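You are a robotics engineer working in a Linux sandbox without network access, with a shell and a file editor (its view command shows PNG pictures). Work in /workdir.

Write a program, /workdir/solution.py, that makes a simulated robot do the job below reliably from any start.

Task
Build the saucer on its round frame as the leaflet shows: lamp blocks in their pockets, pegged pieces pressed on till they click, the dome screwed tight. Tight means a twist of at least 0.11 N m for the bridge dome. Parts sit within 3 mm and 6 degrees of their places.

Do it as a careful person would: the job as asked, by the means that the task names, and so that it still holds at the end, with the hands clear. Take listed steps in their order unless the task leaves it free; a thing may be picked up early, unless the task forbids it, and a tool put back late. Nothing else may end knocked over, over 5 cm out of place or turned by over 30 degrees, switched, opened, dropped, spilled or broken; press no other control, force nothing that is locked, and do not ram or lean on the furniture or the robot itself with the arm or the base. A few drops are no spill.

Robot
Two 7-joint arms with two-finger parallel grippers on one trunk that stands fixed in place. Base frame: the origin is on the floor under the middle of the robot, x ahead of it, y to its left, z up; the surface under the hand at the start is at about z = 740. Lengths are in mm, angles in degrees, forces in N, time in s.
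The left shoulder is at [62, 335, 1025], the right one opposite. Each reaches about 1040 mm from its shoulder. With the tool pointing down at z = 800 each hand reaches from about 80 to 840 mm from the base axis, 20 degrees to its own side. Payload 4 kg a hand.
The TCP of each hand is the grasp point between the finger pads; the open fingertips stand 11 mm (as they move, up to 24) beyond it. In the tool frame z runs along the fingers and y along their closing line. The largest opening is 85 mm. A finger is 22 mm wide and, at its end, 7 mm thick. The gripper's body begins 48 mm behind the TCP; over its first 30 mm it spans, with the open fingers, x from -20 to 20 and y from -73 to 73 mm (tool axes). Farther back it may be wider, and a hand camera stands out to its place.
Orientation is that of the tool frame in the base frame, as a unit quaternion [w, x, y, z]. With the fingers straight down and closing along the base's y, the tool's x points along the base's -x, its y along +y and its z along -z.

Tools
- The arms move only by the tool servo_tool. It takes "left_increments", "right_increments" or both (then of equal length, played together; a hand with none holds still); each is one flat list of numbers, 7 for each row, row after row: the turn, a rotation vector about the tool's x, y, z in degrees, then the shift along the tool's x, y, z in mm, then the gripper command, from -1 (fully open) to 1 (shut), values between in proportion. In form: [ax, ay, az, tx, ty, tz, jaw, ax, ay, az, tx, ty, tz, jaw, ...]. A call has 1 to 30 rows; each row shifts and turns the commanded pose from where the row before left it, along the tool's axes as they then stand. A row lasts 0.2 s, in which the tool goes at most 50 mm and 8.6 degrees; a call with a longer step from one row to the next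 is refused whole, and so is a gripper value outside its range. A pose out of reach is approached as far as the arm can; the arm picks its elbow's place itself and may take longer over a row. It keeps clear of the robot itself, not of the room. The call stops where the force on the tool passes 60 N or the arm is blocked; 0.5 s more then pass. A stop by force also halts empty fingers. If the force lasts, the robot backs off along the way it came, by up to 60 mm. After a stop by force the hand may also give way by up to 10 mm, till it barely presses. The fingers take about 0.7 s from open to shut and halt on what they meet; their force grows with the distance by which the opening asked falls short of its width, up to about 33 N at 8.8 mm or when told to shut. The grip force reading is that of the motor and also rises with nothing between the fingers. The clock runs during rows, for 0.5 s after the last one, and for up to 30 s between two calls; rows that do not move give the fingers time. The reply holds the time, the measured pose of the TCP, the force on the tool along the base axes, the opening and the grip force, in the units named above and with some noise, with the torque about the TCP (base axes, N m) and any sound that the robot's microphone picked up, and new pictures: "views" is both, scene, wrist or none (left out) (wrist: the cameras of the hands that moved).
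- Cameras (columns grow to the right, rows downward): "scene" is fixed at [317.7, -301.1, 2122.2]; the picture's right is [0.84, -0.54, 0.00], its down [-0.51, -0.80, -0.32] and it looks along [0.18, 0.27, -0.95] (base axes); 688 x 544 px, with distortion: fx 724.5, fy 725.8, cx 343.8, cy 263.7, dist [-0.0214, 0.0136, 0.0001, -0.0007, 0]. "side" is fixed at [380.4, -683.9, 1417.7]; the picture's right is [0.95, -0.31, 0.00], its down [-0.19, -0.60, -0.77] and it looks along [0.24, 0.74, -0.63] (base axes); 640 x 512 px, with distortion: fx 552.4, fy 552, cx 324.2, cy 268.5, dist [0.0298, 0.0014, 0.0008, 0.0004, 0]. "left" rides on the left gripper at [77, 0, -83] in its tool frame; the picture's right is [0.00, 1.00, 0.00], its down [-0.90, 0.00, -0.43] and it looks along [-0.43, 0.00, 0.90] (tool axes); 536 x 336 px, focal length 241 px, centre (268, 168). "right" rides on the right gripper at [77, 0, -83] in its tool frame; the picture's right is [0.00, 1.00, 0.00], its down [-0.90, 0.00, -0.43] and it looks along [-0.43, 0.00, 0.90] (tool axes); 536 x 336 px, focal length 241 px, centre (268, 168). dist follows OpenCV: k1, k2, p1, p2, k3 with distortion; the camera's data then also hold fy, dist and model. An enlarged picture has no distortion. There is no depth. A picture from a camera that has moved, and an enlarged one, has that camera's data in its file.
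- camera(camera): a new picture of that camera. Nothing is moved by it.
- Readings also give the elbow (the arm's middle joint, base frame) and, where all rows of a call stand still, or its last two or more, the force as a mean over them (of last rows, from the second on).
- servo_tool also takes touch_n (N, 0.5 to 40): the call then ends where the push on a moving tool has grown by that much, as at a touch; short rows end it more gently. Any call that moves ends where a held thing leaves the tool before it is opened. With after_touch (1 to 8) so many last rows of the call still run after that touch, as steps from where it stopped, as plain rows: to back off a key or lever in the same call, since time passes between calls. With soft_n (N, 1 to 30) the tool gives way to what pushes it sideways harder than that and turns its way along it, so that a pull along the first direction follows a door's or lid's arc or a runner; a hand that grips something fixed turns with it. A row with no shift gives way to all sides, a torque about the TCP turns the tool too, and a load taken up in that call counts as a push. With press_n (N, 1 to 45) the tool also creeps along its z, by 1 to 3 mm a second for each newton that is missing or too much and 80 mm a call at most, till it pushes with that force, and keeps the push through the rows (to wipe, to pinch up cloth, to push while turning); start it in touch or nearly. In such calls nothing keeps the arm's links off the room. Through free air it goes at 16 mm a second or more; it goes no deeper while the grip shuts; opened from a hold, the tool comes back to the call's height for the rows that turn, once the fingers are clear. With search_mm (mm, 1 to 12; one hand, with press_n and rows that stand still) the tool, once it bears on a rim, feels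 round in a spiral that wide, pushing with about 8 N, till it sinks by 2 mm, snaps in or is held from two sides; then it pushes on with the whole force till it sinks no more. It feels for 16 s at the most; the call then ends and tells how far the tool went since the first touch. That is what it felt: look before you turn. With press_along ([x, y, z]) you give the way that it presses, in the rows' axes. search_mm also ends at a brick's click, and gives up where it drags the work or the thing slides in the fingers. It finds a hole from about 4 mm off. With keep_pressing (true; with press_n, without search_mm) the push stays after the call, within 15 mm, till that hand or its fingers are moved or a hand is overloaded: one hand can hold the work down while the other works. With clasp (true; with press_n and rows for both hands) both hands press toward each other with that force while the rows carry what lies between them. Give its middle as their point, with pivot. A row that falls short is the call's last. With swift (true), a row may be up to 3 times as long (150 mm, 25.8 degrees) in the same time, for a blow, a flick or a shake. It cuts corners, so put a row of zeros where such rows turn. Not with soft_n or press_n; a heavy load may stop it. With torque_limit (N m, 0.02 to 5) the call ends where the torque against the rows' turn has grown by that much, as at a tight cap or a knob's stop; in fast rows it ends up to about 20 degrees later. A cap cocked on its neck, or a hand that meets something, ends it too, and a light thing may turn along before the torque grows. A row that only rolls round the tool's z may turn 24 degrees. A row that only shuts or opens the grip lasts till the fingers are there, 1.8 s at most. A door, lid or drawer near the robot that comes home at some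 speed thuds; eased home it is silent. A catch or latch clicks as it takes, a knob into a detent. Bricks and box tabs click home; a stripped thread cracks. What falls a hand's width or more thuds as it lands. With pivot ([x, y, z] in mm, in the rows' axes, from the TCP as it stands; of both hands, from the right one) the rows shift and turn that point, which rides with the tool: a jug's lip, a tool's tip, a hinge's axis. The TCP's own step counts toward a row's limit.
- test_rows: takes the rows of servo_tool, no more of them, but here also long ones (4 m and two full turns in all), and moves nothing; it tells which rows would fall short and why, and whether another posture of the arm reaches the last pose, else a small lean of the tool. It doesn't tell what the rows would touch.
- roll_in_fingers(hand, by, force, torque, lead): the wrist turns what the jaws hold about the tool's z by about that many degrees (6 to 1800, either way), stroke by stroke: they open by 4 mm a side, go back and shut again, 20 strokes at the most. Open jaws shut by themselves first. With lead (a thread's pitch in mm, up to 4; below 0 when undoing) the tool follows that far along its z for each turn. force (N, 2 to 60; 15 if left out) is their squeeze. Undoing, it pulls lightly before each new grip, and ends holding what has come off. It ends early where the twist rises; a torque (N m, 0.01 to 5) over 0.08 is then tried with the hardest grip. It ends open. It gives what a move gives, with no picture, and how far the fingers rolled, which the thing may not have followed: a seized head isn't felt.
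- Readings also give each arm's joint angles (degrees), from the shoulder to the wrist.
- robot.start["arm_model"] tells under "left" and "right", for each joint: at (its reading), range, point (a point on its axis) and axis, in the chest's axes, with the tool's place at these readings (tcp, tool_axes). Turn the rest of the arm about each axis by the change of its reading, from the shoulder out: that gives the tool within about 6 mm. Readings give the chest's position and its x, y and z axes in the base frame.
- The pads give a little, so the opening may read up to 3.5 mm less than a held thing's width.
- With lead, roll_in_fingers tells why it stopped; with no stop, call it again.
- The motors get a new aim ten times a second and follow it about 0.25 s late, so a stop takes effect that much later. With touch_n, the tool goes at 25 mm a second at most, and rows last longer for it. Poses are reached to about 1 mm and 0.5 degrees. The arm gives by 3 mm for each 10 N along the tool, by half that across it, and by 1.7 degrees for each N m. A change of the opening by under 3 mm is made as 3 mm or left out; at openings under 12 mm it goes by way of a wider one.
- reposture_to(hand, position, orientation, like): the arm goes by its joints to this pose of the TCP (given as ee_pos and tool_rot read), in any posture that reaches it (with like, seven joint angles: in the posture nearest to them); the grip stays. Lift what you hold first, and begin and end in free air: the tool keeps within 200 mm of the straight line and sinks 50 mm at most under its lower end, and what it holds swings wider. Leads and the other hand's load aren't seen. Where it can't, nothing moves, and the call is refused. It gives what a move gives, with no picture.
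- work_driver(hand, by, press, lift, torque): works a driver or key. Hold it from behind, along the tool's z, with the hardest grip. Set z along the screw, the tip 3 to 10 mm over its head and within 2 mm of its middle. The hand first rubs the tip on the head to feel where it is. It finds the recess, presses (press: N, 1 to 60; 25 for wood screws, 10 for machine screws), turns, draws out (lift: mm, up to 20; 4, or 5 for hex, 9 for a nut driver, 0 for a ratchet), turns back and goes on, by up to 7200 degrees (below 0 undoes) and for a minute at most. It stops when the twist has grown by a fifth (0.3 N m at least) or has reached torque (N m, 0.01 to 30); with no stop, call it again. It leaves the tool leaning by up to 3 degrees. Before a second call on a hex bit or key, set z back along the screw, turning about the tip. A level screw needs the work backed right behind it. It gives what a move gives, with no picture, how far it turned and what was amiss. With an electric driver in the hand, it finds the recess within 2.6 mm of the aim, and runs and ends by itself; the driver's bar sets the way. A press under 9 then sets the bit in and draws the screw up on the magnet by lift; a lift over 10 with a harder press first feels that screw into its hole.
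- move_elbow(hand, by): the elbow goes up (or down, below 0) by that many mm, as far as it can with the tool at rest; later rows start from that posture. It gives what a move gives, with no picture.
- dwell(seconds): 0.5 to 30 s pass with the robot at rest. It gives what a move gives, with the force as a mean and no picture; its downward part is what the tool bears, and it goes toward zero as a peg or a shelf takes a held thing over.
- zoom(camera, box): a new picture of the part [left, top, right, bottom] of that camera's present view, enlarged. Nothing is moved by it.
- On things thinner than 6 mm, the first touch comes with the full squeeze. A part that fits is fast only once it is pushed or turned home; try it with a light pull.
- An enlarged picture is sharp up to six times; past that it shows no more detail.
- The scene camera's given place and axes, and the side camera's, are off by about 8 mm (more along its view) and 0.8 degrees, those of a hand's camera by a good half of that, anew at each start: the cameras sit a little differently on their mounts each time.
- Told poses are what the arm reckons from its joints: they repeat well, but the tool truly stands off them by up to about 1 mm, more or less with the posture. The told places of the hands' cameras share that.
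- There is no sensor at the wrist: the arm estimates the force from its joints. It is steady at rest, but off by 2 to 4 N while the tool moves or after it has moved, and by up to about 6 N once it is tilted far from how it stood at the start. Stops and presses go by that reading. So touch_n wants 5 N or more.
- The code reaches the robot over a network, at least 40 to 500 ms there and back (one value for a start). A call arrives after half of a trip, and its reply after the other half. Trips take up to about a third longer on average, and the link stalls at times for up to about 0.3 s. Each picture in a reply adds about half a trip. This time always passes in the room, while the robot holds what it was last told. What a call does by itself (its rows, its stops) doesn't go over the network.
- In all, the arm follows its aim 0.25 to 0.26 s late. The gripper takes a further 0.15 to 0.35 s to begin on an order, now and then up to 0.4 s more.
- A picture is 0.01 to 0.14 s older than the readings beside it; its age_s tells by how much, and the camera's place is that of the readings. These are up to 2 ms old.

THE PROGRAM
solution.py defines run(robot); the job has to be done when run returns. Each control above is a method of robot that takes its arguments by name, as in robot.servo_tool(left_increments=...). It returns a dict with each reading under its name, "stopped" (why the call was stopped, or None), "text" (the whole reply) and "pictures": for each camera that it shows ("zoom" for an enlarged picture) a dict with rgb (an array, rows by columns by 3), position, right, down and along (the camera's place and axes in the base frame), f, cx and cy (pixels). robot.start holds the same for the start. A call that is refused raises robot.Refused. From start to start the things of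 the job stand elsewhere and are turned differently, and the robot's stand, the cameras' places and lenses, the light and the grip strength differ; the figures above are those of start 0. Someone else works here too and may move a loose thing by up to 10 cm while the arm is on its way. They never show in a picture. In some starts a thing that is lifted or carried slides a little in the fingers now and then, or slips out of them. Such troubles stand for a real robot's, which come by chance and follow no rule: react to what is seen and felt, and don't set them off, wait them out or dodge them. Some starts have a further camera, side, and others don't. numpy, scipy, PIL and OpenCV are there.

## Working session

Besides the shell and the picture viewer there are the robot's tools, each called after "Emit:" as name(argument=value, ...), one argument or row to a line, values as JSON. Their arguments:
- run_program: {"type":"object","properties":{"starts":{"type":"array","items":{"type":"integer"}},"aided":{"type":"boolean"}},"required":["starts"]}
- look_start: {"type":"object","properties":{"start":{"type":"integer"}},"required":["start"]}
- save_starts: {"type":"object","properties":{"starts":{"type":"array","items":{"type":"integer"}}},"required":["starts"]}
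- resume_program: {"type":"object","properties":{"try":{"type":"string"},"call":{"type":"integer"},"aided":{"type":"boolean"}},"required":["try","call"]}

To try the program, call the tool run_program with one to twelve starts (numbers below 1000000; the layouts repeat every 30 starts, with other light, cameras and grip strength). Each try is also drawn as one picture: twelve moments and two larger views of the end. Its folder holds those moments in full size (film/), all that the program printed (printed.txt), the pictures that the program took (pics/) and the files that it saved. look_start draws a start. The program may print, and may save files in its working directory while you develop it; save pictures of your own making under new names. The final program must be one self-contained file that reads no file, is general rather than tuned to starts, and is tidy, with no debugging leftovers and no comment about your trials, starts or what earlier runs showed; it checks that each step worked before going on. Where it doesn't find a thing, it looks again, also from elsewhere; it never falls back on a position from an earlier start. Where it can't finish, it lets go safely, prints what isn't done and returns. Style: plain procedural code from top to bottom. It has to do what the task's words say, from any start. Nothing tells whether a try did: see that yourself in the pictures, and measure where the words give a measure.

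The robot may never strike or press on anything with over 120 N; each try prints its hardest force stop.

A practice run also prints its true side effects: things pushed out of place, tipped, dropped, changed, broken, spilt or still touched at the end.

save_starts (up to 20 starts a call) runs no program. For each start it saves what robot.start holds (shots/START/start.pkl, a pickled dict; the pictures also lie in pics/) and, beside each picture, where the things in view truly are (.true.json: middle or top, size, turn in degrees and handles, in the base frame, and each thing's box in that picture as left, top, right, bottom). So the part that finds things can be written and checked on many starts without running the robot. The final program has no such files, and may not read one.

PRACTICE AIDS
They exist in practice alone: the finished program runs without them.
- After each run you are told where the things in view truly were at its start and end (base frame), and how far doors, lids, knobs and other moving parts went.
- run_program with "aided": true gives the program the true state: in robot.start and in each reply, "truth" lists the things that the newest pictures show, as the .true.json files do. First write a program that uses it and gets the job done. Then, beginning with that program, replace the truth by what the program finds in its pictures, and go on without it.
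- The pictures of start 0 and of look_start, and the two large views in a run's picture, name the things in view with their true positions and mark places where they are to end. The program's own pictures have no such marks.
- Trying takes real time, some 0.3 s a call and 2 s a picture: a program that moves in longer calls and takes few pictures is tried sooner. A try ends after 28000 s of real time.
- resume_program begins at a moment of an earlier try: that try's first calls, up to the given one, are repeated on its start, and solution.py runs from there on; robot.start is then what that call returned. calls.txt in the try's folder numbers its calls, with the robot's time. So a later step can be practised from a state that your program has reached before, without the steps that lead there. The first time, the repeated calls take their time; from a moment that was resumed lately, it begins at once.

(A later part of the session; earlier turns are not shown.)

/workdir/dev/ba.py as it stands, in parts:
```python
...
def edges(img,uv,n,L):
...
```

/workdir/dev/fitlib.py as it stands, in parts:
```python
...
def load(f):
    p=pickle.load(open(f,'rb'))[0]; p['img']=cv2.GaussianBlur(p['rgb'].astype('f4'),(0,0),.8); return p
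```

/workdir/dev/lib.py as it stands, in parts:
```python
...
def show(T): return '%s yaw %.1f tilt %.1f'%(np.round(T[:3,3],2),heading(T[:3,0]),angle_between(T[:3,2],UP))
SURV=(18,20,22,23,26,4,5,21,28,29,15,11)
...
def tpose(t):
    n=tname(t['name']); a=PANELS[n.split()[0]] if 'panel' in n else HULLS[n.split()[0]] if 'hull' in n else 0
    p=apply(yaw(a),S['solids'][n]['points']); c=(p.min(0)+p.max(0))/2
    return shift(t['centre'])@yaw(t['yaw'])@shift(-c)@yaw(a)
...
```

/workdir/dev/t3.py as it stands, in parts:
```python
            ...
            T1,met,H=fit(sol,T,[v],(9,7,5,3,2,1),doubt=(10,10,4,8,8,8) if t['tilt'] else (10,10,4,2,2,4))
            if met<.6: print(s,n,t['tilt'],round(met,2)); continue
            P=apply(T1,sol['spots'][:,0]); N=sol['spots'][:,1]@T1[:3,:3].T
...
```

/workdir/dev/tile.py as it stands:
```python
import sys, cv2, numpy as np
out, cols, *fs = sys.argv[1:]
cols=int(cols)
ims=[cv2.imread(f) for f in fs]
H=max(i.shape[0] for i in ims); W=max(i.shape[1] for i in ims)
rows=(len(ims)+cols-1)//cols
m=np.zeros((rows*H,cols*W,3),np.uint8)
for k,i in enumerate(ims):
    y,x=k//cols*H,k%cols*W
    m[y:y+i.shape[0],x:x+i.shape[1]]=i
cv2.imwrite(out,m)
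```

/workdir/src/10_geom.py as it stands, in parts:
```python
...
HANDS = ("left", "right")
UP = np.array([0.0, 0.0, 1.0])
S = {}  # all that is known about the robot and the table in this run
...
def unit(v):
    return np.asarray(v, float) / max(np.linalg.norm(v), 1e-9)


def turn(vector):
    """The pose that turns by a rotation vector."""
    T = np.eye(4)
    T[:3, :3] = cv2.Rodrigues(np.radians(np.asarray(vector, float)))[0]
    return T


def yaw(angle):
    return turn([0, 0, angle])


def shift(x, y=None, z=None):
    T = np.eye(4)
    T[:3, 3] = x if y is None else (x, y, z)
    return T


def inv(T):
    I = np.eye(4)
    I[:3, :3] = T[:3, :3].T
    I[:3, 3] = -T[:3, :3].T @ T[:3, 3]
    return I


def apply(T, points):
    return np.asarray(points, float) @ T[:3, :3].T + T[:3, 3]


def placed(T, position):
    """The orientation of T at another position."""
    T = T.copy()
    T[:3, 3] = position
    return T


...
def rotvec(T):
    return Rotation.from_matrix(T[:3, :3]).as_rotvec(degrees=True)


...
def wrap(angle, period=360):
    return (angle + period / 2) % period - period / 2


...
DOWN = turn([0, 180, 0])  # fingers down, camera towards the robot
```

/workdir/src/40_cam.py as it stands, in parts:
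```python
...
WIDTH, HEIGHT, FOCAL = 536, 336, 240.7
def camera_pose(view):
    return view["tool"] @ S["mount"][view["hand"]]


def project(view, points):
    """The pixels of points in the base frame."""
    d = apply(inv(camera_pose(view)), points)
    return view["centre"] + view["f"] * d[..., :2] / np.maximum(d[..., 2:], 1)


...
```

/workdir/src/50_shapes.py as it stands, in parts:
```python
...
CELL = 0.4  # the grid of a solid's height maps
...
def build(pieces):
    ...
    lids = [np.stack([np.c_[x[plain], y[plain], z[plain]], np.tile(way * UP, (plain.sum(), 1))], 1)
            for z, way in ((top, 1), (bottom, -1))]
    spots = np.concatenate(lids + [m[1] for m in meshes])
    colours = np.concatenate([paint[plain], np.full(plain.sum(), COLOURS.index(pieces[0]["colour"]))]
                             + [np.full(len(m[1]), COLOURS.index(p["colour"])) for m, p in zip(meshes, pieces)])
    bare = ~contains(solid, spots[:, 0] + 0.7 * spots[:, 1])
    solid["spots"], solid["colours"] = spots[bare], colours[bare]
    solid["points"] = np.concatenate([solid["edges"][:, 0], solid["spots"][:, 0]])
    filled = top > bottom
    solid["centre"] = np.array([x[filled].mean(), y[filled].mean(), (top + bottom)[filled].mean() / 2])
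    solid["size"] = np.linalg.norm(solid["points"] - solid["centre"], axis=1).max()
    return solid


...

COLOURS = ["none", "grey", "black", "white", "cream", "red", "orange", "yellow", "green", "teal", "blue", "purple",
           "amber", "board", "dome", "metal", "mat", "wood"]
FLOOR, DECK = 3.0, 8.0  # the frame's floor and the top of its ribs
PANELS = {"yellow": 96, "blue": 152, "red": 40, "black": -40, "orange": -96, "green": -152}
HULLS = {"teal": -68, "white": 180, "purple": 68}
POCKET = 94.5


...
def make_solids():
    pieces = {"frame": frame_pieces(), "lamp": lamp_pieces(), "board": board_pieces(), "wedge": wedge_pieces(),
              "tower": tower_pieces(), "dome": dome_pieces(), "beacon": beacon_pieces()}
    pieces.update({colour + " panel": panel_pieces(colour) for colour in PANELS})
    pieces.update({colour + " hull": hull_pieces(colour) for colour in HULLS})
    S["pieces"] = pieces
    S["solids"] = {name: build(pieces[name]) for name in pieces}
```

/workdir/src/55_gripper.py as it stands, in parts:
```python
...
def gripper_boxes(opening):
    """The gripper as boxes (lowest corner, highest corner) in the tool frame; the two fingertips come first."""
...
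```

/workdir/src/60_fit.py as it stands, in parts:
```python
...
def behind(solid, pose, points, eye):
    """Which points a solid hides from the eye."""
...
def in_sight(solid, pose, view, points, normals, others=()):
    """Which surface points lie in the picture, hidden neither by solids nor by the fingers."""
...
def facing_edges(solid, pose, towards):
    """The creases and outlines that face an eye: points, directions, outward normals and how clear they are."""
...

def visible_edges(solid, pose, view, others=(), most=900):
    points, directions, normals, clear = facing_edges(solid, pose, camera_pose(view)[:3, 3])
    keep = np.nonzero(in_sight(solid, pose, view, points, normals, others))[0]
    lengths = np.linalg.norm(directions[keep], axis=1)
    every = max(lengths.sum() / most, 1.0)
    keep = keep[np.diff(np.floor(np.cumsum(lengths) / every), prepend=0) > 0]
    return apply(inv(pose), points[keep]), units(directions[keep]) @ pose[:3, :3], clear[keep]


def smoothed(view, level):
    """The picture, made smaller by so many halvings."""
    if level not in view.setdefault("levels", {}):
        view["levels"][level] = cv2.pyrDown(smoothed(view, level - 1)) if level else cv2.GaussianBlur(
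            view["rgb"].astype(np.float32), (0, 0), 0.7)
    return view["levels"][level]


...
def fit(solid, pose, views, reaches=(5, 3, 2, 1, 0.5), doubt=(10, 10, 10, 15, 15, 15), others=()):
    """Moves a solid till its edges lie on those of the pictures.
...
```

View /workdir/v/a.png

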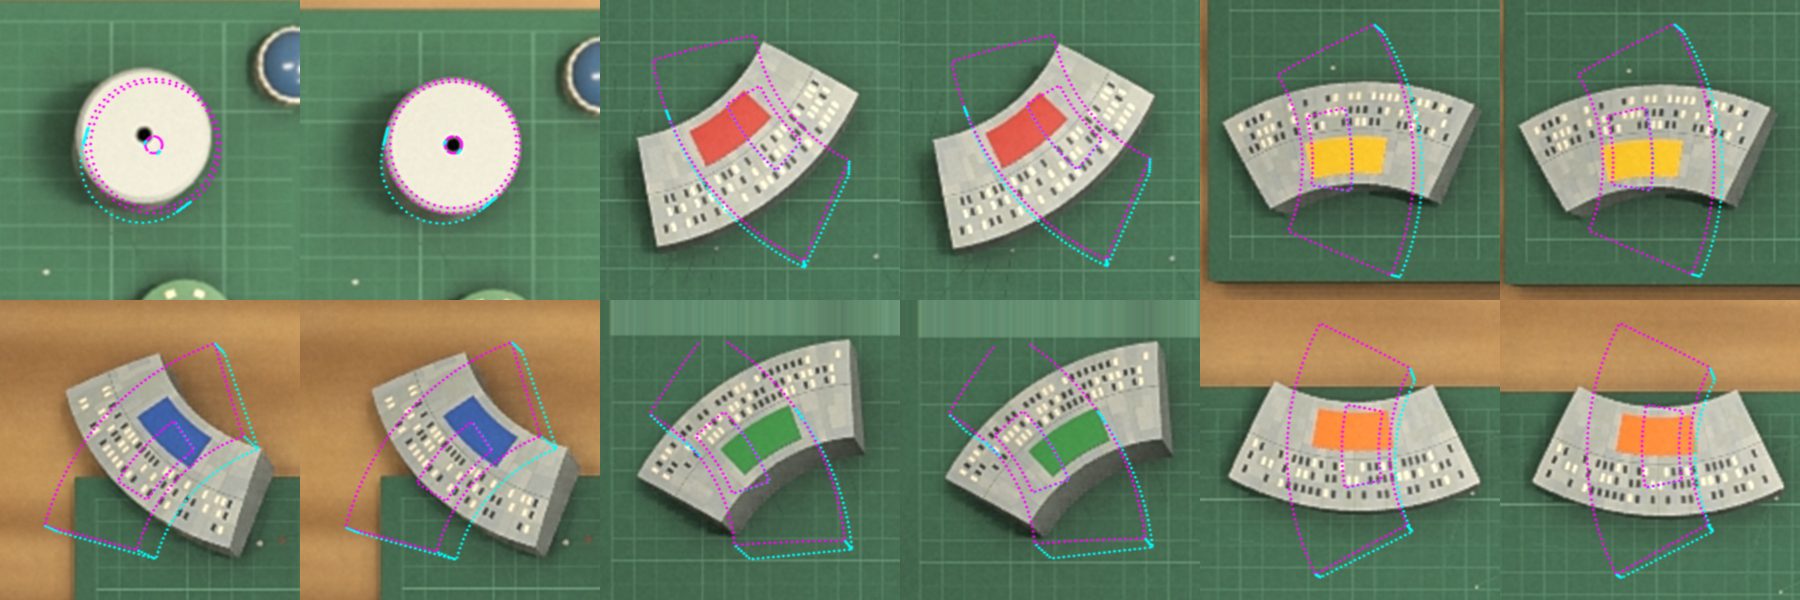

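```bash
cd /workdir; sed -i "s/a=PANELS\[n.split()\[0\]\] if 'panel' in n else HULLS\[n.split()\[0\]\] if/a=90+PANELS[n.split()[0]] if 'panel' in n else 90+HULLS[n.split()[0]] if/" dev/lib.py; cd dev; sed -i "s/if met<.6: print(s,n,t\['tilt'\],round(met,2)); continue/if met<.6: bad.append((s,n,t['tilt'],round(met,2))); continue/; s/^rows=\[\]/rows=[];bad=[]/" t3.py; echo "print(len(bad),[(b[0],b[1],b[2],float(b[3])) for b in bad][:30])" >> t3.py; time python t3.py 2>&1 | grep -v Warn | tail -50
```

```text
grey 149 [ 0.   -0.07  5.17] [0.03 0.03 0.19] rel mat [0.41 0.19 0.73] [0.01 0.01 0.08] 0.47 0.86
black 14 [ 0.05 -0.07  4.24] [0.03 0.02 0.15] rel mat [ 0.47  0.19 -0.08] [0.01 0.01 0.1 ] -0.23 0.07
white 16 [ 0.01 -0.03  5.52] [0.02 0.04 0.04] rel mat [0.42 0.22 0.96] [0.03 0.03 0.08] 0.77 1.08
cream 78 [ 0.04 -0.16  5.44] [0.03 0.06 0.1 ] rel mat [0.45 0.1  0.93] [0.04 0.06 0.1 ] 0.68 1.14
red 15 [ 0.92 -0.16  4.7 ] [0.08 0.02 0.09] rel mat [1.34 0.09 0.32] [0.08 0.03 0.08] 0.12 0.44
orange 15 [ 0.61 -0.85  4.93] [0.05 0.17 0.09] rel mat [ 1.02 -0.6   0.54] [0.06 0.16 0.08] 0.36 0.64
yellow 13 [ 0.24 -1.38  4.88] [0.03 0.1  0.13] rel mat [ 0.65 -1.11  0.62] [0.01 0.1  0.08] 0.51 0.73
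green 14 [-0.65 -0.61  4.47] [0.05 0.04 0.11] rel mat [-0.24 -0.35  0.15] [0.04 0.03 0.09] -0.07 0.27
teal 16 [-0.67 -0.02  4.96] [0.12 0.02 0.1 ] rel mat [-0.26  0.23  0.4 ] [0.11 0.01 0.07] 0.3 0.55
blue 13 [-0.39  0.52  4.6 ] [0.04 0.02 0.1 ] rel mat [0.02 0.78 0.27] [0.03 0.02 0.06] 0.16 0.41
purple 19 [0.36 0.5  4.99] [0.03 0.06 0.08] rel mat [0.78 0.75 0.44] [0.04 0.05 0.06] 0.34 0.57
amber 78 [ 0.17 -0.54  5.22] [0.09 0.24 0.17] rel mat [ 0.58 -0.29  0.71] [0.09 0.24 0.18] 0.42 1.16
mat [-0.41 -0.26  4.46] [0.03 0.03 0.15]
wood [ 0.28 -0.43  4.78] [0.05 0.06 0.25] [ 0.69 -0.17  0.33] [0.04 0.05 0.23]
16 [(18, 'lamp', 0, 0.45), (26, 'lamp', 0, 0.49), (4, 'lamp', 0, 0.58), (5, 'lamp', 0, 0.41), (5, 'lamp', 0, 0.49), (5, 'lamp', 0, 0.42), (21, 'lamp', 0, 0.47), (21, 'teal hull', 0, 0.26), (28, 'lamp', 0, 0.29), (28, 'lamp', 0, 0.51), (28, 'lamp', 0, 0.43), (29, 'lamp', 0, 0.51), (29, 'lamp', 0, 0.43), (29, 'lamp', 0, 0.3), (11, 'lamp', 0, 0.52), (11, 'lamp', 0, 0.39)]
real	0m5.340s
user	0m5.445s
sys	0m0.124s
```

```bash
cd /workdir; python - <<'E'
s=open('src/50_shapes.py').read()
s=s.replace('''COLOURS = ["none", "grey", "black", "white", "cream", "red", "orange", "yellow", "green", "teal", "blue", "purple",
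           "amber", "board", "dome", "metal", "mat", "wood"]
''','''# log(red / green), log(blue / green), their spread, and the range of log brightness against the mat's
TINTS = {"grey": (0.02, -0.01, 0.17, -0.1, 1.5), "black": (0.05, 0, 0.25, -3, 0.25), "white": (0.02, 0, 0.15, 0.7, 3),
         "cream": (0.05, -0.13, 0.17, 0.5, 3), "amber": (0.2, -0.55, 0.4, 0.4, 3), "metal": (0.1, -0.1, 0.3, -1, 3),
         "red": (0.95, -0.1, 0.4, -0.7, 1), "orange": (0.62, -0.85, 0.33, -0.1, 1.2), "yellow": (0.24, -1.3, 0.45, 0, 1.2),
         "green": (-0.65, -0.56, 0.23, -0.5, 0.7), "teal": (-0.68, 0.04, 0.23, -0.2, 1), "blue": (-0.39, 0.59, 0.25, -0.4, 0.8),
         "purple": (0.37, 0.56, 0.3, -0.2, 1), "board": (-0.35, -0.35, 0.22, -0.3, 0.9), "dome": (-0.45, 0.35, 0.3, -0.6, 0.9),
         "mat": (-0.41, -0.19, 0.15, -1.5, 0.6), "wood": (0.28, -0.36, 0.2, -1, 1)}
COLOURS = list(TINTS)
''')
open('src/50_shapes.py','w').write(s)
s=open('src/60_fit.py').read()
s=s.replace('''def visible_edges(solid, pose, view, others=(), most=900):
    points, directions, normals, clear = facing_edges(solid, pose, camera_pose(view)[:3, 3])
    keep = np.nonzero(in_sight(solid, pose, view, points, normals, others))[0]
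    lengths = np.linalg.norm(directions[keep], axis=1)
    every = max(lengths.sum() / most, 1.0)
    keep = keep[np.diff(np.floor(np.cumsum(lengths) / every), prepend=0) > 0]
''','''def evenly(keep, stretches, most):
    """The numbers of some of the kept edges, evenly spread over their length."""
    lengths = np.linalg.norm(stretches, axis=1) * keep
    return np.nonzero(np.diff(np.floor(np.cumsum(lengths) / max(lengths.sum() / most, 1.0)), prepend=0))[0]


def visible_edges(solid, pose, view, others=(), most=700):
    points, directions, normals, clear = facing_edges(solid, pose, camera_pose(view)[:3, 3])
    keep = evenly(in_sight(solid, pose, view, points, normals, others), directions, most)
''')
open('src/60_fit.py','w').write(s)
E
cat > src/65_search.py <<'E'


# ---------------------------------------------------------------- finding a solid in pictures

def tints(rgb):
    rgb = np.log(rgb.astype(np.float32) + 4)
    return np.stack([rgb[..., 0] - rgb[..., 1], rgb[..., 2] - rgb[..., 1], np.log(np.exp(rgb).mean(-1))], -1)


def colour_cast(views):
    """How far a camera's tints are off, judged by the mat."""
    pixels = np.concatenate([tints(view["rgb"][::4, ::4]).reshape(-1, 3) for view in views])[:, :2]
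    return np.median(pixels[pixels[:, 0] < -0.22], 0) - TINTS["mat"][:2]


def true_tints(view, rgb):
    """Tints without the camera's cast, and brightness against that of the mat."""
    if "cast" not in view:
        pixels = tints(view["rgb"][::4, ::4]).reshape(-1, 3) - [*S["cast"][view["hand"]], 0]
        shades = np.where(pixels[:, 0] < -0.22, 0, np.where(pixels[:, 1] < -0.25, 0.33, 0.5))
        mat = pixels[:, 0] < -0.22
        lit = mat if mat.mean() > 0.1 else pixels[:, 2] > np.median(pixels[:, 2]) - 0.5
        view["cast"] = np.array([*S["cast"][view["hand"]], np.median((pixels[:, 2] - shades)[lit])], np.float32)
    return tints(rgb) - view["cast"]


def likeness(values, colour):
    """How well tints agree with a colour, from 0 to 1."""
    a, b, spread, dark, bright = TINTS[colour]
    off = np.maximum(dark - values[..., 2], 0) + np.maximum(values[..., 2] - bright, 0)
    return np.exp(-(((values[..., 0] - a) ** 2 + (values[..., 1] - b) ** 2) / spread ** 2) ** 1.5 - (off / 0.2) ** 2)


def ground(view, pixels, z):
    """Where the rays of pixels meet a level plane."""
    camera = camera_pose(view)
    pixels = np.asarray(pixels, float)
    rays = np.concatenate([(pixels - view["centre"]) / view["f"], 1 + 0 * pixels[..., :1]], -1) @ camera[:3, :3].T
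    return camera[:3, 3] + rays * (camera[2, 3] - z) / np.maximum(-rays[..., 2:], 0.5)


def level_view(view, grid, cell):
    """The true tints that a picture shows on a grid of points, its colours there, and where it shows them."""
    pixels = project(view, grid).astype(np.float32)
    size = np.linalg.norm(camera_pose(view)[2, 3] - grid[0, 0, 2]) / view["f"]
    level = int(np.clip(np.log2(cell / size), 0, 3))
    rgb = cv2.remap(smoothed(view, level), pixels / 2 ** level, None, cv2.INTER_LINEAR, borderMode=cv2.BORDER_REPLICATE)
    return true_tints(view, rgb), rgb, ((pixels > 1) & (pixels < np.array(view["rgb"].shape[1::-1]) - 2)).all(-1)


def level_grid(low, high, cell, z):
    x, y = np.meshgrid(np.arange(low[0], high[0], cell), np.arange(low[1], high[1], cell), indexing="ij")
    return np.stack([x, y, z + 0 * x], -1)


def plan(view, cell):
    """A picture redrawn as from straight above, with a blurred map of the directions of its edges."""
    if cell not in view.setdefault("plans", {}):
        corners = ground(view, [[0, 0], [WIDTH, 0], [0, HEIGHT], [WIDTH, HEIGHT]], S["table"] + 20)
        grid = level_grid(corners.min(0), corners.max(0), cell, S["table"] + 20)
        values, rgb, shown = level_view(view, grid, cell)
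        gx, gy = (cv2.Sobel(rgb, -1, *order) / 8 for order in ((0, 1), (1, 0)))
        xx, yy, xy = (gx * gx).sum(2), (gy * gy).sum(2), (gx * gy).sum(2)
        field = np.stack([yy - xx, -2 * xy], -1) * (shown / (xx + yy + 15 ** 2))[..., None]
        view["plans"][cell] = {"grid": grid, "tints": values, "shown": shown, "colours": {},
                               "field": 1.5 * cv2.GaussianBlur(field.astype(np.float32), (0, 0), 1.0)}
    return view["plans"][cell]


def colour_map(flat, colour):
    if colour not in flat["colours"]:
        flat["colours"][colour] = (likeness(flat["tints"], colour) * flat["shown"]).astype(np.float32)
    return flat["colours"][colour]


def upper_spots(solid, pose, sees):
    """The spots of a solid that face up and are seen, by their colours."""
    points, normals = apply(pose, solid["spots"][:, 0]), solid["spots"][:, 1] @ pose[:3, :3].T
    keep = normals[:, 2] > 0.6
    keep[keep] = sees(points[keep], normals[keep])
    groups = {COLOURS[c]: points[keep & (solid["colours"] == c)] for c in np.unique(solid["colours"][keep])}
    return {colour: group[::len(group) // 40 + 1] for colour, group in groups.items() if len(group) > 2}


def template(solid, lie):
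    """What a solid that lies a certain way shows from straight above."""
    pose = lie @ shift(-solid["centre"])

    def sees(points, normals):
        return ~behind(solid, pose, points + 0.7 * normals + 0.5 * UP, 1e4 * UP)

    points, stretches, normals, clear = facing_edges(solid, pose, 1e4 * UP)
    keep = evenly((clear > 0.6) & sees(points, normals), stretches, 30 + 2 * solid["size"])
    return {"pose": pose, "edges": points[keep], "angles": np.degrees(np.arctan2(*stretches[keep, 1::-1].T)),
            "spots": upper_spots(solid, pose, sees), "top": points[keep, 2].mean(),
            "foot": apply(pose, solid["points"])[:, 2].min()}


def lies(name):
    """The ways that a thing may lie, as turns from upright."""
    if name == "lamp":
        return [turn([roll, 0, 0]) for roll in (0, 45, 90, 135, 180)]
    if name == "wedge":
        sides = [turn([side * roll, 0, 0]) @ yaw(-side * 11.5) for side in (1, -1) for roll in (45, 90, 125, 155)]
        return [np.eye(4), turn([180, 0, 0])] + sides
    return [np.eye(4)]


def guesses(name, view, allowed):
    """Rough poses of a thing in one picture, each with a score.  allowed tells where its middle may be."""
    solid = S["solids"][name]
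    cell = 1.0 if solid["size"] < 25 else 2.0 if solid["size"] < 100 else 2.5
    flat, eye, found = plan(view, cell), camera_pose(view)[:3, 3], []
    free = flat["shown"] & allowed(flat["grid"])
    if "templates" not in solid:
        solid["templates"] = [template(solid, lie) for lie in lies(name)]
    for shape in solid["templates"]:
        scale = (eye[2] - S["table"] - 20) / (eye[2] - S["table"] - 8 - shape["top"] + shape["foot"]) / cell
        likely = free.copy()
        for colour, spots in shape["spots"].items():
            width = 2 * int(scale * np.hypot(*spots[:, :2].T).max()) + 3
            wanted = 0.25 * scale ** 2 * CELL ** 2 * min(solid["areas"][colour], 0.5 * (width / scale / CELL) ** 2)
            if name != "frame" or colour == "grey":
                likely &= cv2.boxFilter(colour_map(flat, colour), -1, (width, width), normalize=False) > wanted
        cells = np.argwhere(likely)
        stride = int(np.sqrt(len(cells) / 1500)) + 1
        cells = cells[(cells % stride == 0).all(1)]
        if not len(cells):
            continue
        rim = int(scale * solid["size"]) + 2
        rows = flat["shown"].shape[1] + 2 * rim
        starts = (cells + rim) @ [rows, 1]
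        field = np.pad(flat["field"][..., 0] + 1j * flat["field"][..., 1], rim).ravel()
        maps = {colour: np.pad(colour_map(flat, colour), rim).ravel() for colour in shape["spots"]}
        angles = [0] if name in ROUND else np.arange(0, 360, min(12, 200 * cell / solid["size"]))
        scores = np.zeros((len(angles), len(cells)))
        for i, angle in enumerate(angles):
            def places(points):
                return starts[:, None] + np.round(scale * apply(yaw(angle), points)[:, :2]).astype(int) @ [rows, 1]

            wave = np.exp(-2j * np.radians(shape["angles"] + angle)).astype(np.complex64)
            scores[i] = (field[places(shape["edges"])] @ wave).real / len(wave)
            scores[i] += np.mean([maps[colour][places(spots)].mean(1) for colour, spots in shape["spots"].items()], 0)
        for _ in range(8 if name == "lamp" else 2):
            i, k = np.unravel_index(np.argmax(scores), scores.shape)
            pose = stood(solid, yaw(angles[i]) @ shape["pose"], shape["top"], eye, flat["grid"][tuple(cells[k])])
            found.append((scores[i, k], pose))
            near = np.hypot(*(cells - cells[k]).T) * cell < 0.6 * solid["size"]
            scores[np.ix_(np.abs(wrap(angles - np.array(angles[i]))) < (999 if name == "lamp" else 40), near)] = 0
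    return found


def support(points):
    """The height of the mat or the table under points."""
    local = apply(inv(S["mat"]["pose"]), points)
    return np.where((np.abs(local[..., :2]) < S["mat"]["half"]).all(-1), S["mat"]["pose"][2, 3], S["table"])


def stood(solid, pose, top, eye, through):
    """Stands a centred solid on the table so that its top, seen from the eye, shows at a given point."""
    position = through
    for _ in range(2):
        points = apply(shift(*position[:2], 0) @ pose, solid["points"][::5])
        low = points[:, 2] < points[:, 2].min() + 3
        z = support(points[low]).mean() - points[:, 2].min()
        position = eye + (through - eye) * (z + top - eye[2]) / (through[2] - eye[2]) - top * UP
    return shift(position) @ pose


def colours_met(solid, pose, views, others=()):
    """How well the pictures show a solid's colours where they belong, from 0 to 1."""
    shares = {}
    for view in views:
        spots = upper_spots(solid, pose, lambda points, normals: in_sight(solid, pose, view, points, normals, others))
        for colour, points in spots.items():
            u, v = np.round(project(view, points)).astype(int).T
            shares.setdefault(colour, []).extend(likeness(true_tints(view, smoothed(view, 0)[v, u]), colour))
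    return np.mean([np.mean(share) for share in shares.values()]) if shares else 0.0


def showing(views, solid, pose, most=3):
    """The pictures that show a solid's middle, those from steepest above first."""
    middle = apply(pose, solid["centre"])
    views = [view for view in views if (np.abs(project(view, middle) - [WIDTH / 2, HEIGHT / 2]) < [WIDTH / 2, HEIGHT / 2]).all()]
    return sorted(views, key=lambda view: unit(middle - camera_pose(view)[:3, 3])[2])[:most]


def refined(name, pose, views, reaches=(6, 4, 3, 2, 1)):
    """A rough pose fitted to the pictures, and how well it then agrees with them."""
    solid = S["solids"][name]
    views = showing(views, solid, pose)
    scale = min(1, solid["size"] / 30)
    pose, met, _ = fit(solid, pose, views, [scale * reach for reach in reaches], doubt=(5, 5, 3, 12, 12, 12))
    return (2 * met + colours_met(solid, pose, views)) / 3, pose


def search(name, views, allowed, tries=6):
    """The poses at which the pictures may show a thing, the best first, each with its agreement."""
    rough = sorted((guess for view in views for guess in guesses(name, view, allowed)), key=lambda guess: -guess[0])
    return sorted((refined(name, pose, views) for score, pose in rough[:tries] if score > 0.5), key=lambda f: -f[0])
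E
python - <<'E'
s=open('/workdir/src/50_shapes.py').read()
s=s.replace('''    filled = top > bottom
''','''    filled = top > bottom
    solid["areas"] = {COLOURS[c]: (paint[filled] == c).sum() for c in np.unique(solid["colours"])}
''').replace('''POCKET = 94.5
''','''ROUND = ("tower", "dome", "beacon")
POCKET = 94.5
''')
open('/workdir/src/50_shapes.py','w').write(s)
E
cat > src/70_survey.py <<'E'


# ---------------------------------------------------------------- the table

def mosaic(views, z):
    """The tints of the whole table on a level grid, each from the picture that looks steepest on it."""
    grid = level_grid((200, -680), (1000, 680), 2.0, z)
    values, nearest = np.full(grid.shape, 9, np.float32), np.full(grid.shape[:2], np.inf)
    for view in views:
        seen, _, shown = level_view(view, grid, 2.0)
        off = np.where(shown, np.linalg.norm(grid - camera_pose(view)[:3, 3], axis=2), np.inf)
        values[off < nearest] = seen[off < nearest]
        nearest = np.minimum(off, nearest)
    return grid, values


def largest(mask):
    labels, count = ndimage.label(mask)
    return mask & (labels == 1 + np.argmax(np.bincount(labels.ravel(), minlength=2)[1:]))


def find_mat(views):
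    z = S["table"] + 10
    grid, values = mosaic(views, z)
    green = ndimage.binary_opening(likeness(values, "mat") > 0.4, iterations=2)
    labels, count = ndimage.label(green)
    green &= (np.bincount(labels.ravel()) > 1500)[labels]
    centre, size, angle = cv2.minAreaRect(grid[green][:, :2].astype(np.float32))
    if abs(wrap(angle, 180)) > 45:
        size, angle = size[::-1], angle + 90
    S["mat"] = {"pose": shift(*centre, z) @ yaw(wrap(angle, 180)), "half": np.array(size) / 2 + 1}


def on_mat(points, margin=0.0):
    return (np.abs(apply(inv(S["mat"]["pose"]), points)[..., :2]) < S["mat"]["half"] + margin).all(-1)
E
cat > dev/t5.py <<'E'
from lib import *
make_solids()
ims=[]
for s in SURV:
    V=pickle.load(open(f'runs/009_start{s}/survey.pkl','rb'))
    S['cast']={h:colour_cast([v for v in V if v['hand']==h]) for h in HANDS}
    t=time.time(); find_mat(V); t1=time.time()
    print(s,show(S['mat']['pose']),S['mat']['half'],end=' | ')
    r=search('frame',V,lambda p:on_mat(p,-60)&(np.abs(p[...,1]-S['mat']['pose'][1,3])<120),tries=3)
    print([(float(round(q,2)),show(T)) for q,T in r[:2]],round(t1-t,1),round(time.time()-t1,1))
E
cd dev; python t5.py
```

```text
18 [491. -41. 750.] yaw 0.0 tilt 0.0 [160. 422.] | [(0.55, '[520.05 -37.68 751.59] yaw 0.3 tilt 1.2'), (0.54, '[519.91 -37.99 752.21] yaw 0.2 tilt 1.1')] 0.3 0.9
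20 [491.  59. 750.] yaw 0.0 tilt 0.0 [160. 414.] | [(0.71, '[522.31  58.42 747.16] yaw -0.4 tilt 0.4'), (0.71, '[522.3   58.43 747.17] yaw -0.4 tilt 0.4')] 0.3 0.9
22 [590. -45. 750.] yaw 0.0 tilt 0.0 [161. 422.] | [(0.62, '[622.09 -40.36 750.42] yaw 0.3 tilt 1.4'), (0.62, '[622.18 -40.34 750.26] yaw 0.4 tilt 1.5')] 0.4 1.0
23 [539.  61. 750.] yaw 0.0 tilt 0.0 [160. 422.] | [(0.59, '[570.43  57.84 749.32] yaw -0.5 tilt 0.8'), (0.51, '[574.63  58.27 753.23] yaw 0.2 tilt 1.9')] 0.4 1.0
26 [436.  60. 750.] yaw 0.0 tilt 0.0 [161. 423.] | [(0.58, '[465.61  56.77 749.28] yaw -0.2 tilt 0.5'), (0.55, '[471.    65.17 750.03] yaw -0.1 tilt 0.4')] 0.4 1.1
4 [588.   6. 750.] yaw 0.0 tilt 0.0 [159. 417.] | [(0.72, '[621.66   7.39 746.34] yaw 0.2 tilt 0.4'), (0.67, '[621.8    6.81 746.74] yaw 0.1 tilt 0.5')] 0.4 1.0
5 [533.  58. 750.] yaw 0.0 tilt 0.0 [160. 421.] | [(0.53, '[565.36  59.8  751.33] yaw -0.0 tilt 0.2'), (0.52, '[565.71  51.73 748.47] yaw -0.3 tilt 1.5')] 0.4 1.0
21 [486. 104. 750.] yaw 0.0 tilt 0.0 [161. 413.] | [(0.61, '[520.29 109.89 753.17] yaw 0.1 tilt 0.2'), (0.53, '[517.58 106.67 744.86] yaw -0.1 tilt 1.3')] 0.4 1.2
28 [481.44   8.78 750.  ] yaw 0.5 tilt 0.0 [160.48 421.2 ] | [(0.61, '[515.56  11.38 750.95] yaw 0.1 tilt 0.5'), (0.59, '[512.35  10.57 749.17] yaw -0.2 tilt 1.2')] 0.4 1.0
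29 [640.58 -40.36 750.  ] yaw 0.8 tilt 0.0 [160.91 419.23] | [(0.62, '[674.57 -38.76 752.62] yaw -0.0 tilt 0.6'), (0.61, '[674.58 -38.77 752.62] yaw -0.0 tilt 0.6')] 0.4 1.3
15 [639.  62. 750.] yaw 0.0 tilt 0.0 [160. 415.] | [(0.68, '[670.85  61.62 747.21] yaw 0.1 tilt 0.6'), (0.68, '[670.84  61.64 747.25] yaw 0.1 tilt 0.6')] 0.4 1.3
11 [540.98  10.7  750.  ] yaw -0.5 tilt 0.0 [159.84 420.97] | [(0.58, '[573.51   9.53 752.28] yaw 0.6 tilt 1.6'), (0.52, '[571.14   8.63 752.25] yaw -0.4 tilt 1.4')] 0.4 1.1
```

```bash
cd /workdir/dev; python - <<'E'
from lib import *
for s in (18,20):
    V=pickle.load(open(f'runs/009_start{s}/survey.pkl','rb'))
    for v in V[::1]: print(v['hand'],v['told'][:3,3]-v['tool'][:3,3],np.round(rotvec(v['told']@inv(v['tool'])),3))
st=pickle.load(open('shots/0/start.pkl','rb')); print(st['left_tool_rot'],st['left_ee_pos'],st.keys())
E
head -20 ../runs/009_start18/calls.txt | cut -c1-200
```

```text
left [-0.57  0.66  0.71] [ 0.09 -0.01 -0.16]
left [-0.58  0.66  0.71] [ 0.09 -0.   -0.16]
left [-0.68  0.69  0.21] [ 0.11 -0.   -0.16]
left [-0.68  0.7   0.21] [ 0.11 -0.   -0.16]
left [-0.47  0.74  0.5 ] [ 0.06  0.01 -0.06]
left [-0.46  0.74  0.49] [ 0.06 -0.01 -0.06]
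right [-0.81  0.2  -0.75] [ 0.14 -0.07 -0.09]
right [-0.81  0.2  -0.65] [ 0.14 -0.07 -0.09]
right [-0.54  0.3  -0.54] [ 0.13 -0.05 -0.1 ]
right [-0.55  0.3  -0.64] [ 0.13 -0.05 -0.1 ]
right [-1.05  0.19 -0.63] [ 0.   -0.06 -0.17]
right [-1.05  0.19 -0.63] [ 0.   -0.06 -0.17]
left [-0.94 -0.22  0.63] [-0.01  0.03  0.06]
left [-0.96 -0.22  0.53] [-0.01  0.04  0.06]
left [-1.09  0.24  0.24] [-0.03  0.05  0.05]
left [-1.09  0.24  0.24] [-0.03  0.05  0.05]
left [-1.41 -0.12  0.42] [0.02 0.05 0.03]
left [-1.4  -0.01  0.51] [0.02 0.04 0.03]
right [-0.55 -0.21 -0.5 ] [0.02 0.09 0.1 ]
right [-0.55 -0.21 -0.5 ] [0.02 0.09 0.1 ]
right [-0.63 -0.39 -0.61] [0.02 0.08 0.07]
right [-0.63 -0.39 -0.61] [0.02 0.08 0.08]
right [-1.03 -0.12 -0.55] [0.   0.04 0.06]
right [-1.02 -0.11 -0.56] [0.01 0.04 0.06]
[0.0, 0.0, 1.0, 0.0] [479.5, 356.5, 1026.2] dict_keys(['stopped', 'text', 'time', 'left_ee_pos', 'left_tool_rot', 'left_ft_force', 'left_wrist_torque', 'left_finger_gap', 'left_grip_force', 'left_joint angles', 'left_elbow', 'right_ee_pos', 'right_tool_rot', 'right_ft_force', 'right_wrist_torque', 'right_finger_gap', 'right_grip_force', 'right_joint angles', 'right_elbow', 'chest position', 'chest axes', 'pictures', 'arm_model'])
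1 6.5 s servo_tool
2 6.8 s zoom
3 7.2 s zoom
4 10.1 s servo_tool
5 10.4 s zoom
6 10.8 s zoom
7 13.5 s servo_tool
8 13.8 s zoom
9 14.3 s zoom
10 16.4 s servo_tool
11 23.0 s servo_tool
12 23.3 s zoom
13 23.7 s zoom
14 26.6 s servo_tool
15 26.9 s zoom
16 27.3 s zoom
17 30.0 s servo_tool
18 30.2 s zoom
19 30.7 s zoom
20 32.8 s servo_tool
```

```bash
cd /workdir; python dev/tile.py v/a.png 2 shots/0/pics/000_scene.png shots/0/pics/000_side.png shots/18/pics/000_scene.png shots/29/pics/000_scene.png; cat shots/0/pics/000_scene.json shots/0/pics/000_side.json
```

```text
{"position": [317.7, -301.1, 2122.2], "right": [0.8404, -0.542, 0.0], "down": [-0.5128, -0.7951, -0.3238], "along": [0.1755, 0.2721, -0.9461], "f": 724.5, "cx": 343.8, "cy": 263.7, "fy": 725.8, "dist": [-0.0214, 0.0136, 0.0001, -0.0007, 0], "model": "radial", "age_s": 0.13}{"position": [380.4, -683.9, 1417.7], "right": [0.952, -0.3061, 0.0], "down": [-0.1937, -0.6024, -0.7744], "along": [0.237, 0.7372, -0.6327], "f": 552.4, "cx": 324.2, "cy": 268.5, "fy": 552.0, "dist": [0.0298, 0.0014, 0.0008, 0.0004, 0], "model": "radial", "age_s": 0.129}
```

View /workdir/v/a.png

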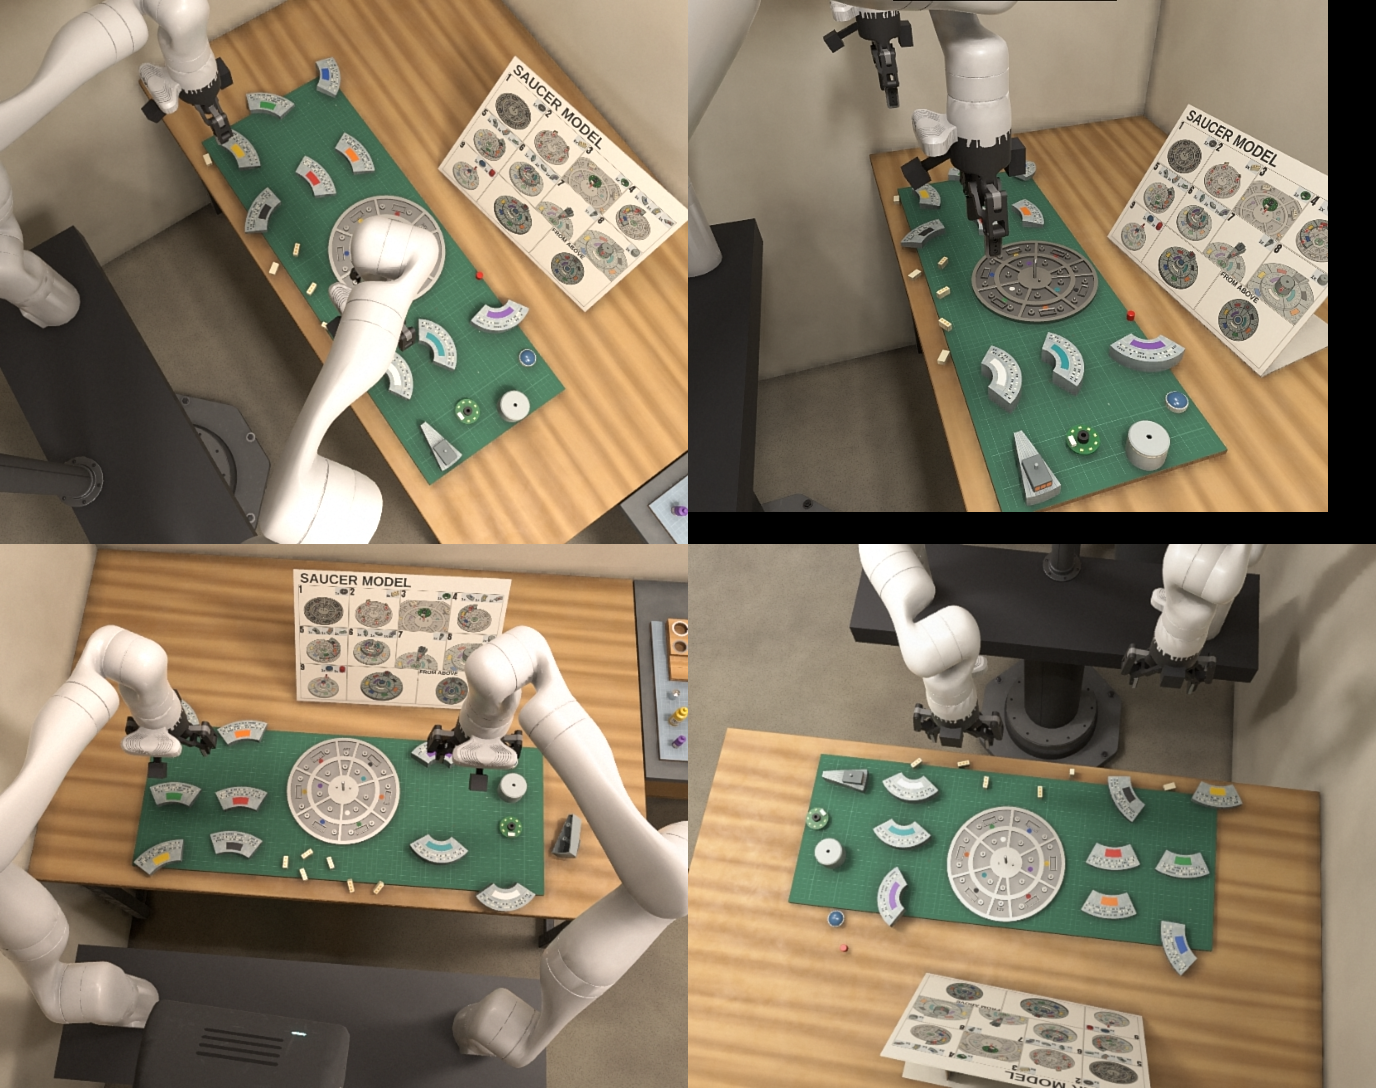

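```bash
cd /workdir/dev; python - <<'E'
from lib import *
def cam(n): 
    j=json.load(open(f'shots/0/pics/000_{n}.json')); return j
def ray(j,u,v): return np.array(j['position']),unit(np.array(j['right'])*(u-j['cx'])/j['f']+np.array(j['down'])*(v-j['cy'])/j['f']+np.array(j['along']))
def tri(*rs):
    A=sum(np.eye(3)-np.outer(d,d) for c,d in rs); b=sum((np.eye(3)-np.outer(d,d))@c for c,d in rs); return np.linalg.solve(A,b)
a,b=cam('scene'),cam('side')
for p,q in (((516,57),(499,105)),((439,171),(419,241)),((585,311),(575,376))): print(tri(ray(a,*p),ray(b,*q)))
im=cv2.imread('shots/0/pics/000_side.png'); k=5
x0,y0=190,90
im=cv2.resize(im[y0:280,x0:370],None,fx=k,fy=k,interpolation=cv2.INTER_CUBIC)
T=placed(DOWN,[535.4,-90.1,994.5])
def pr(P):
    d=(apply(T,P)-b['position'])@np.array([b['right'],b['down'],b['along']]).T
    return ((d[:,:2]/d[:,2:]*b['f']+[b['cx'],b['cy']]-[x0,y0])*k).astype(int)
for lo,hi in gripper_boxes(85)[[0,1,6,7,8]]:
    P=np.array([[x,y,z] for x in(lo[0],hi[0]) for y in(lo[1],hi[1]) for z in(lo[2],hi[2])]); u=pr(P)
    for i in range(8):
        for j in (1,2,4):
            if i&j==0: cv2.line(im,tuple(u[i].tolist()),tuple(u[i|j].tolist()),(0,255,255),1)
for p in ([77,0,-83],[-60,0,-100],[0,0,0]): cv2.circle(im,tuple(pr(np.array([p]))[0].tolist()),4,(0,0,255),-1)
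cv2.imwrite('v/a.png',im)
E
```

```text
[1013.89  190.54  986.5 ]
[869.74 172.24 705.95]
[ 941.06 -247.36  711.05]
```

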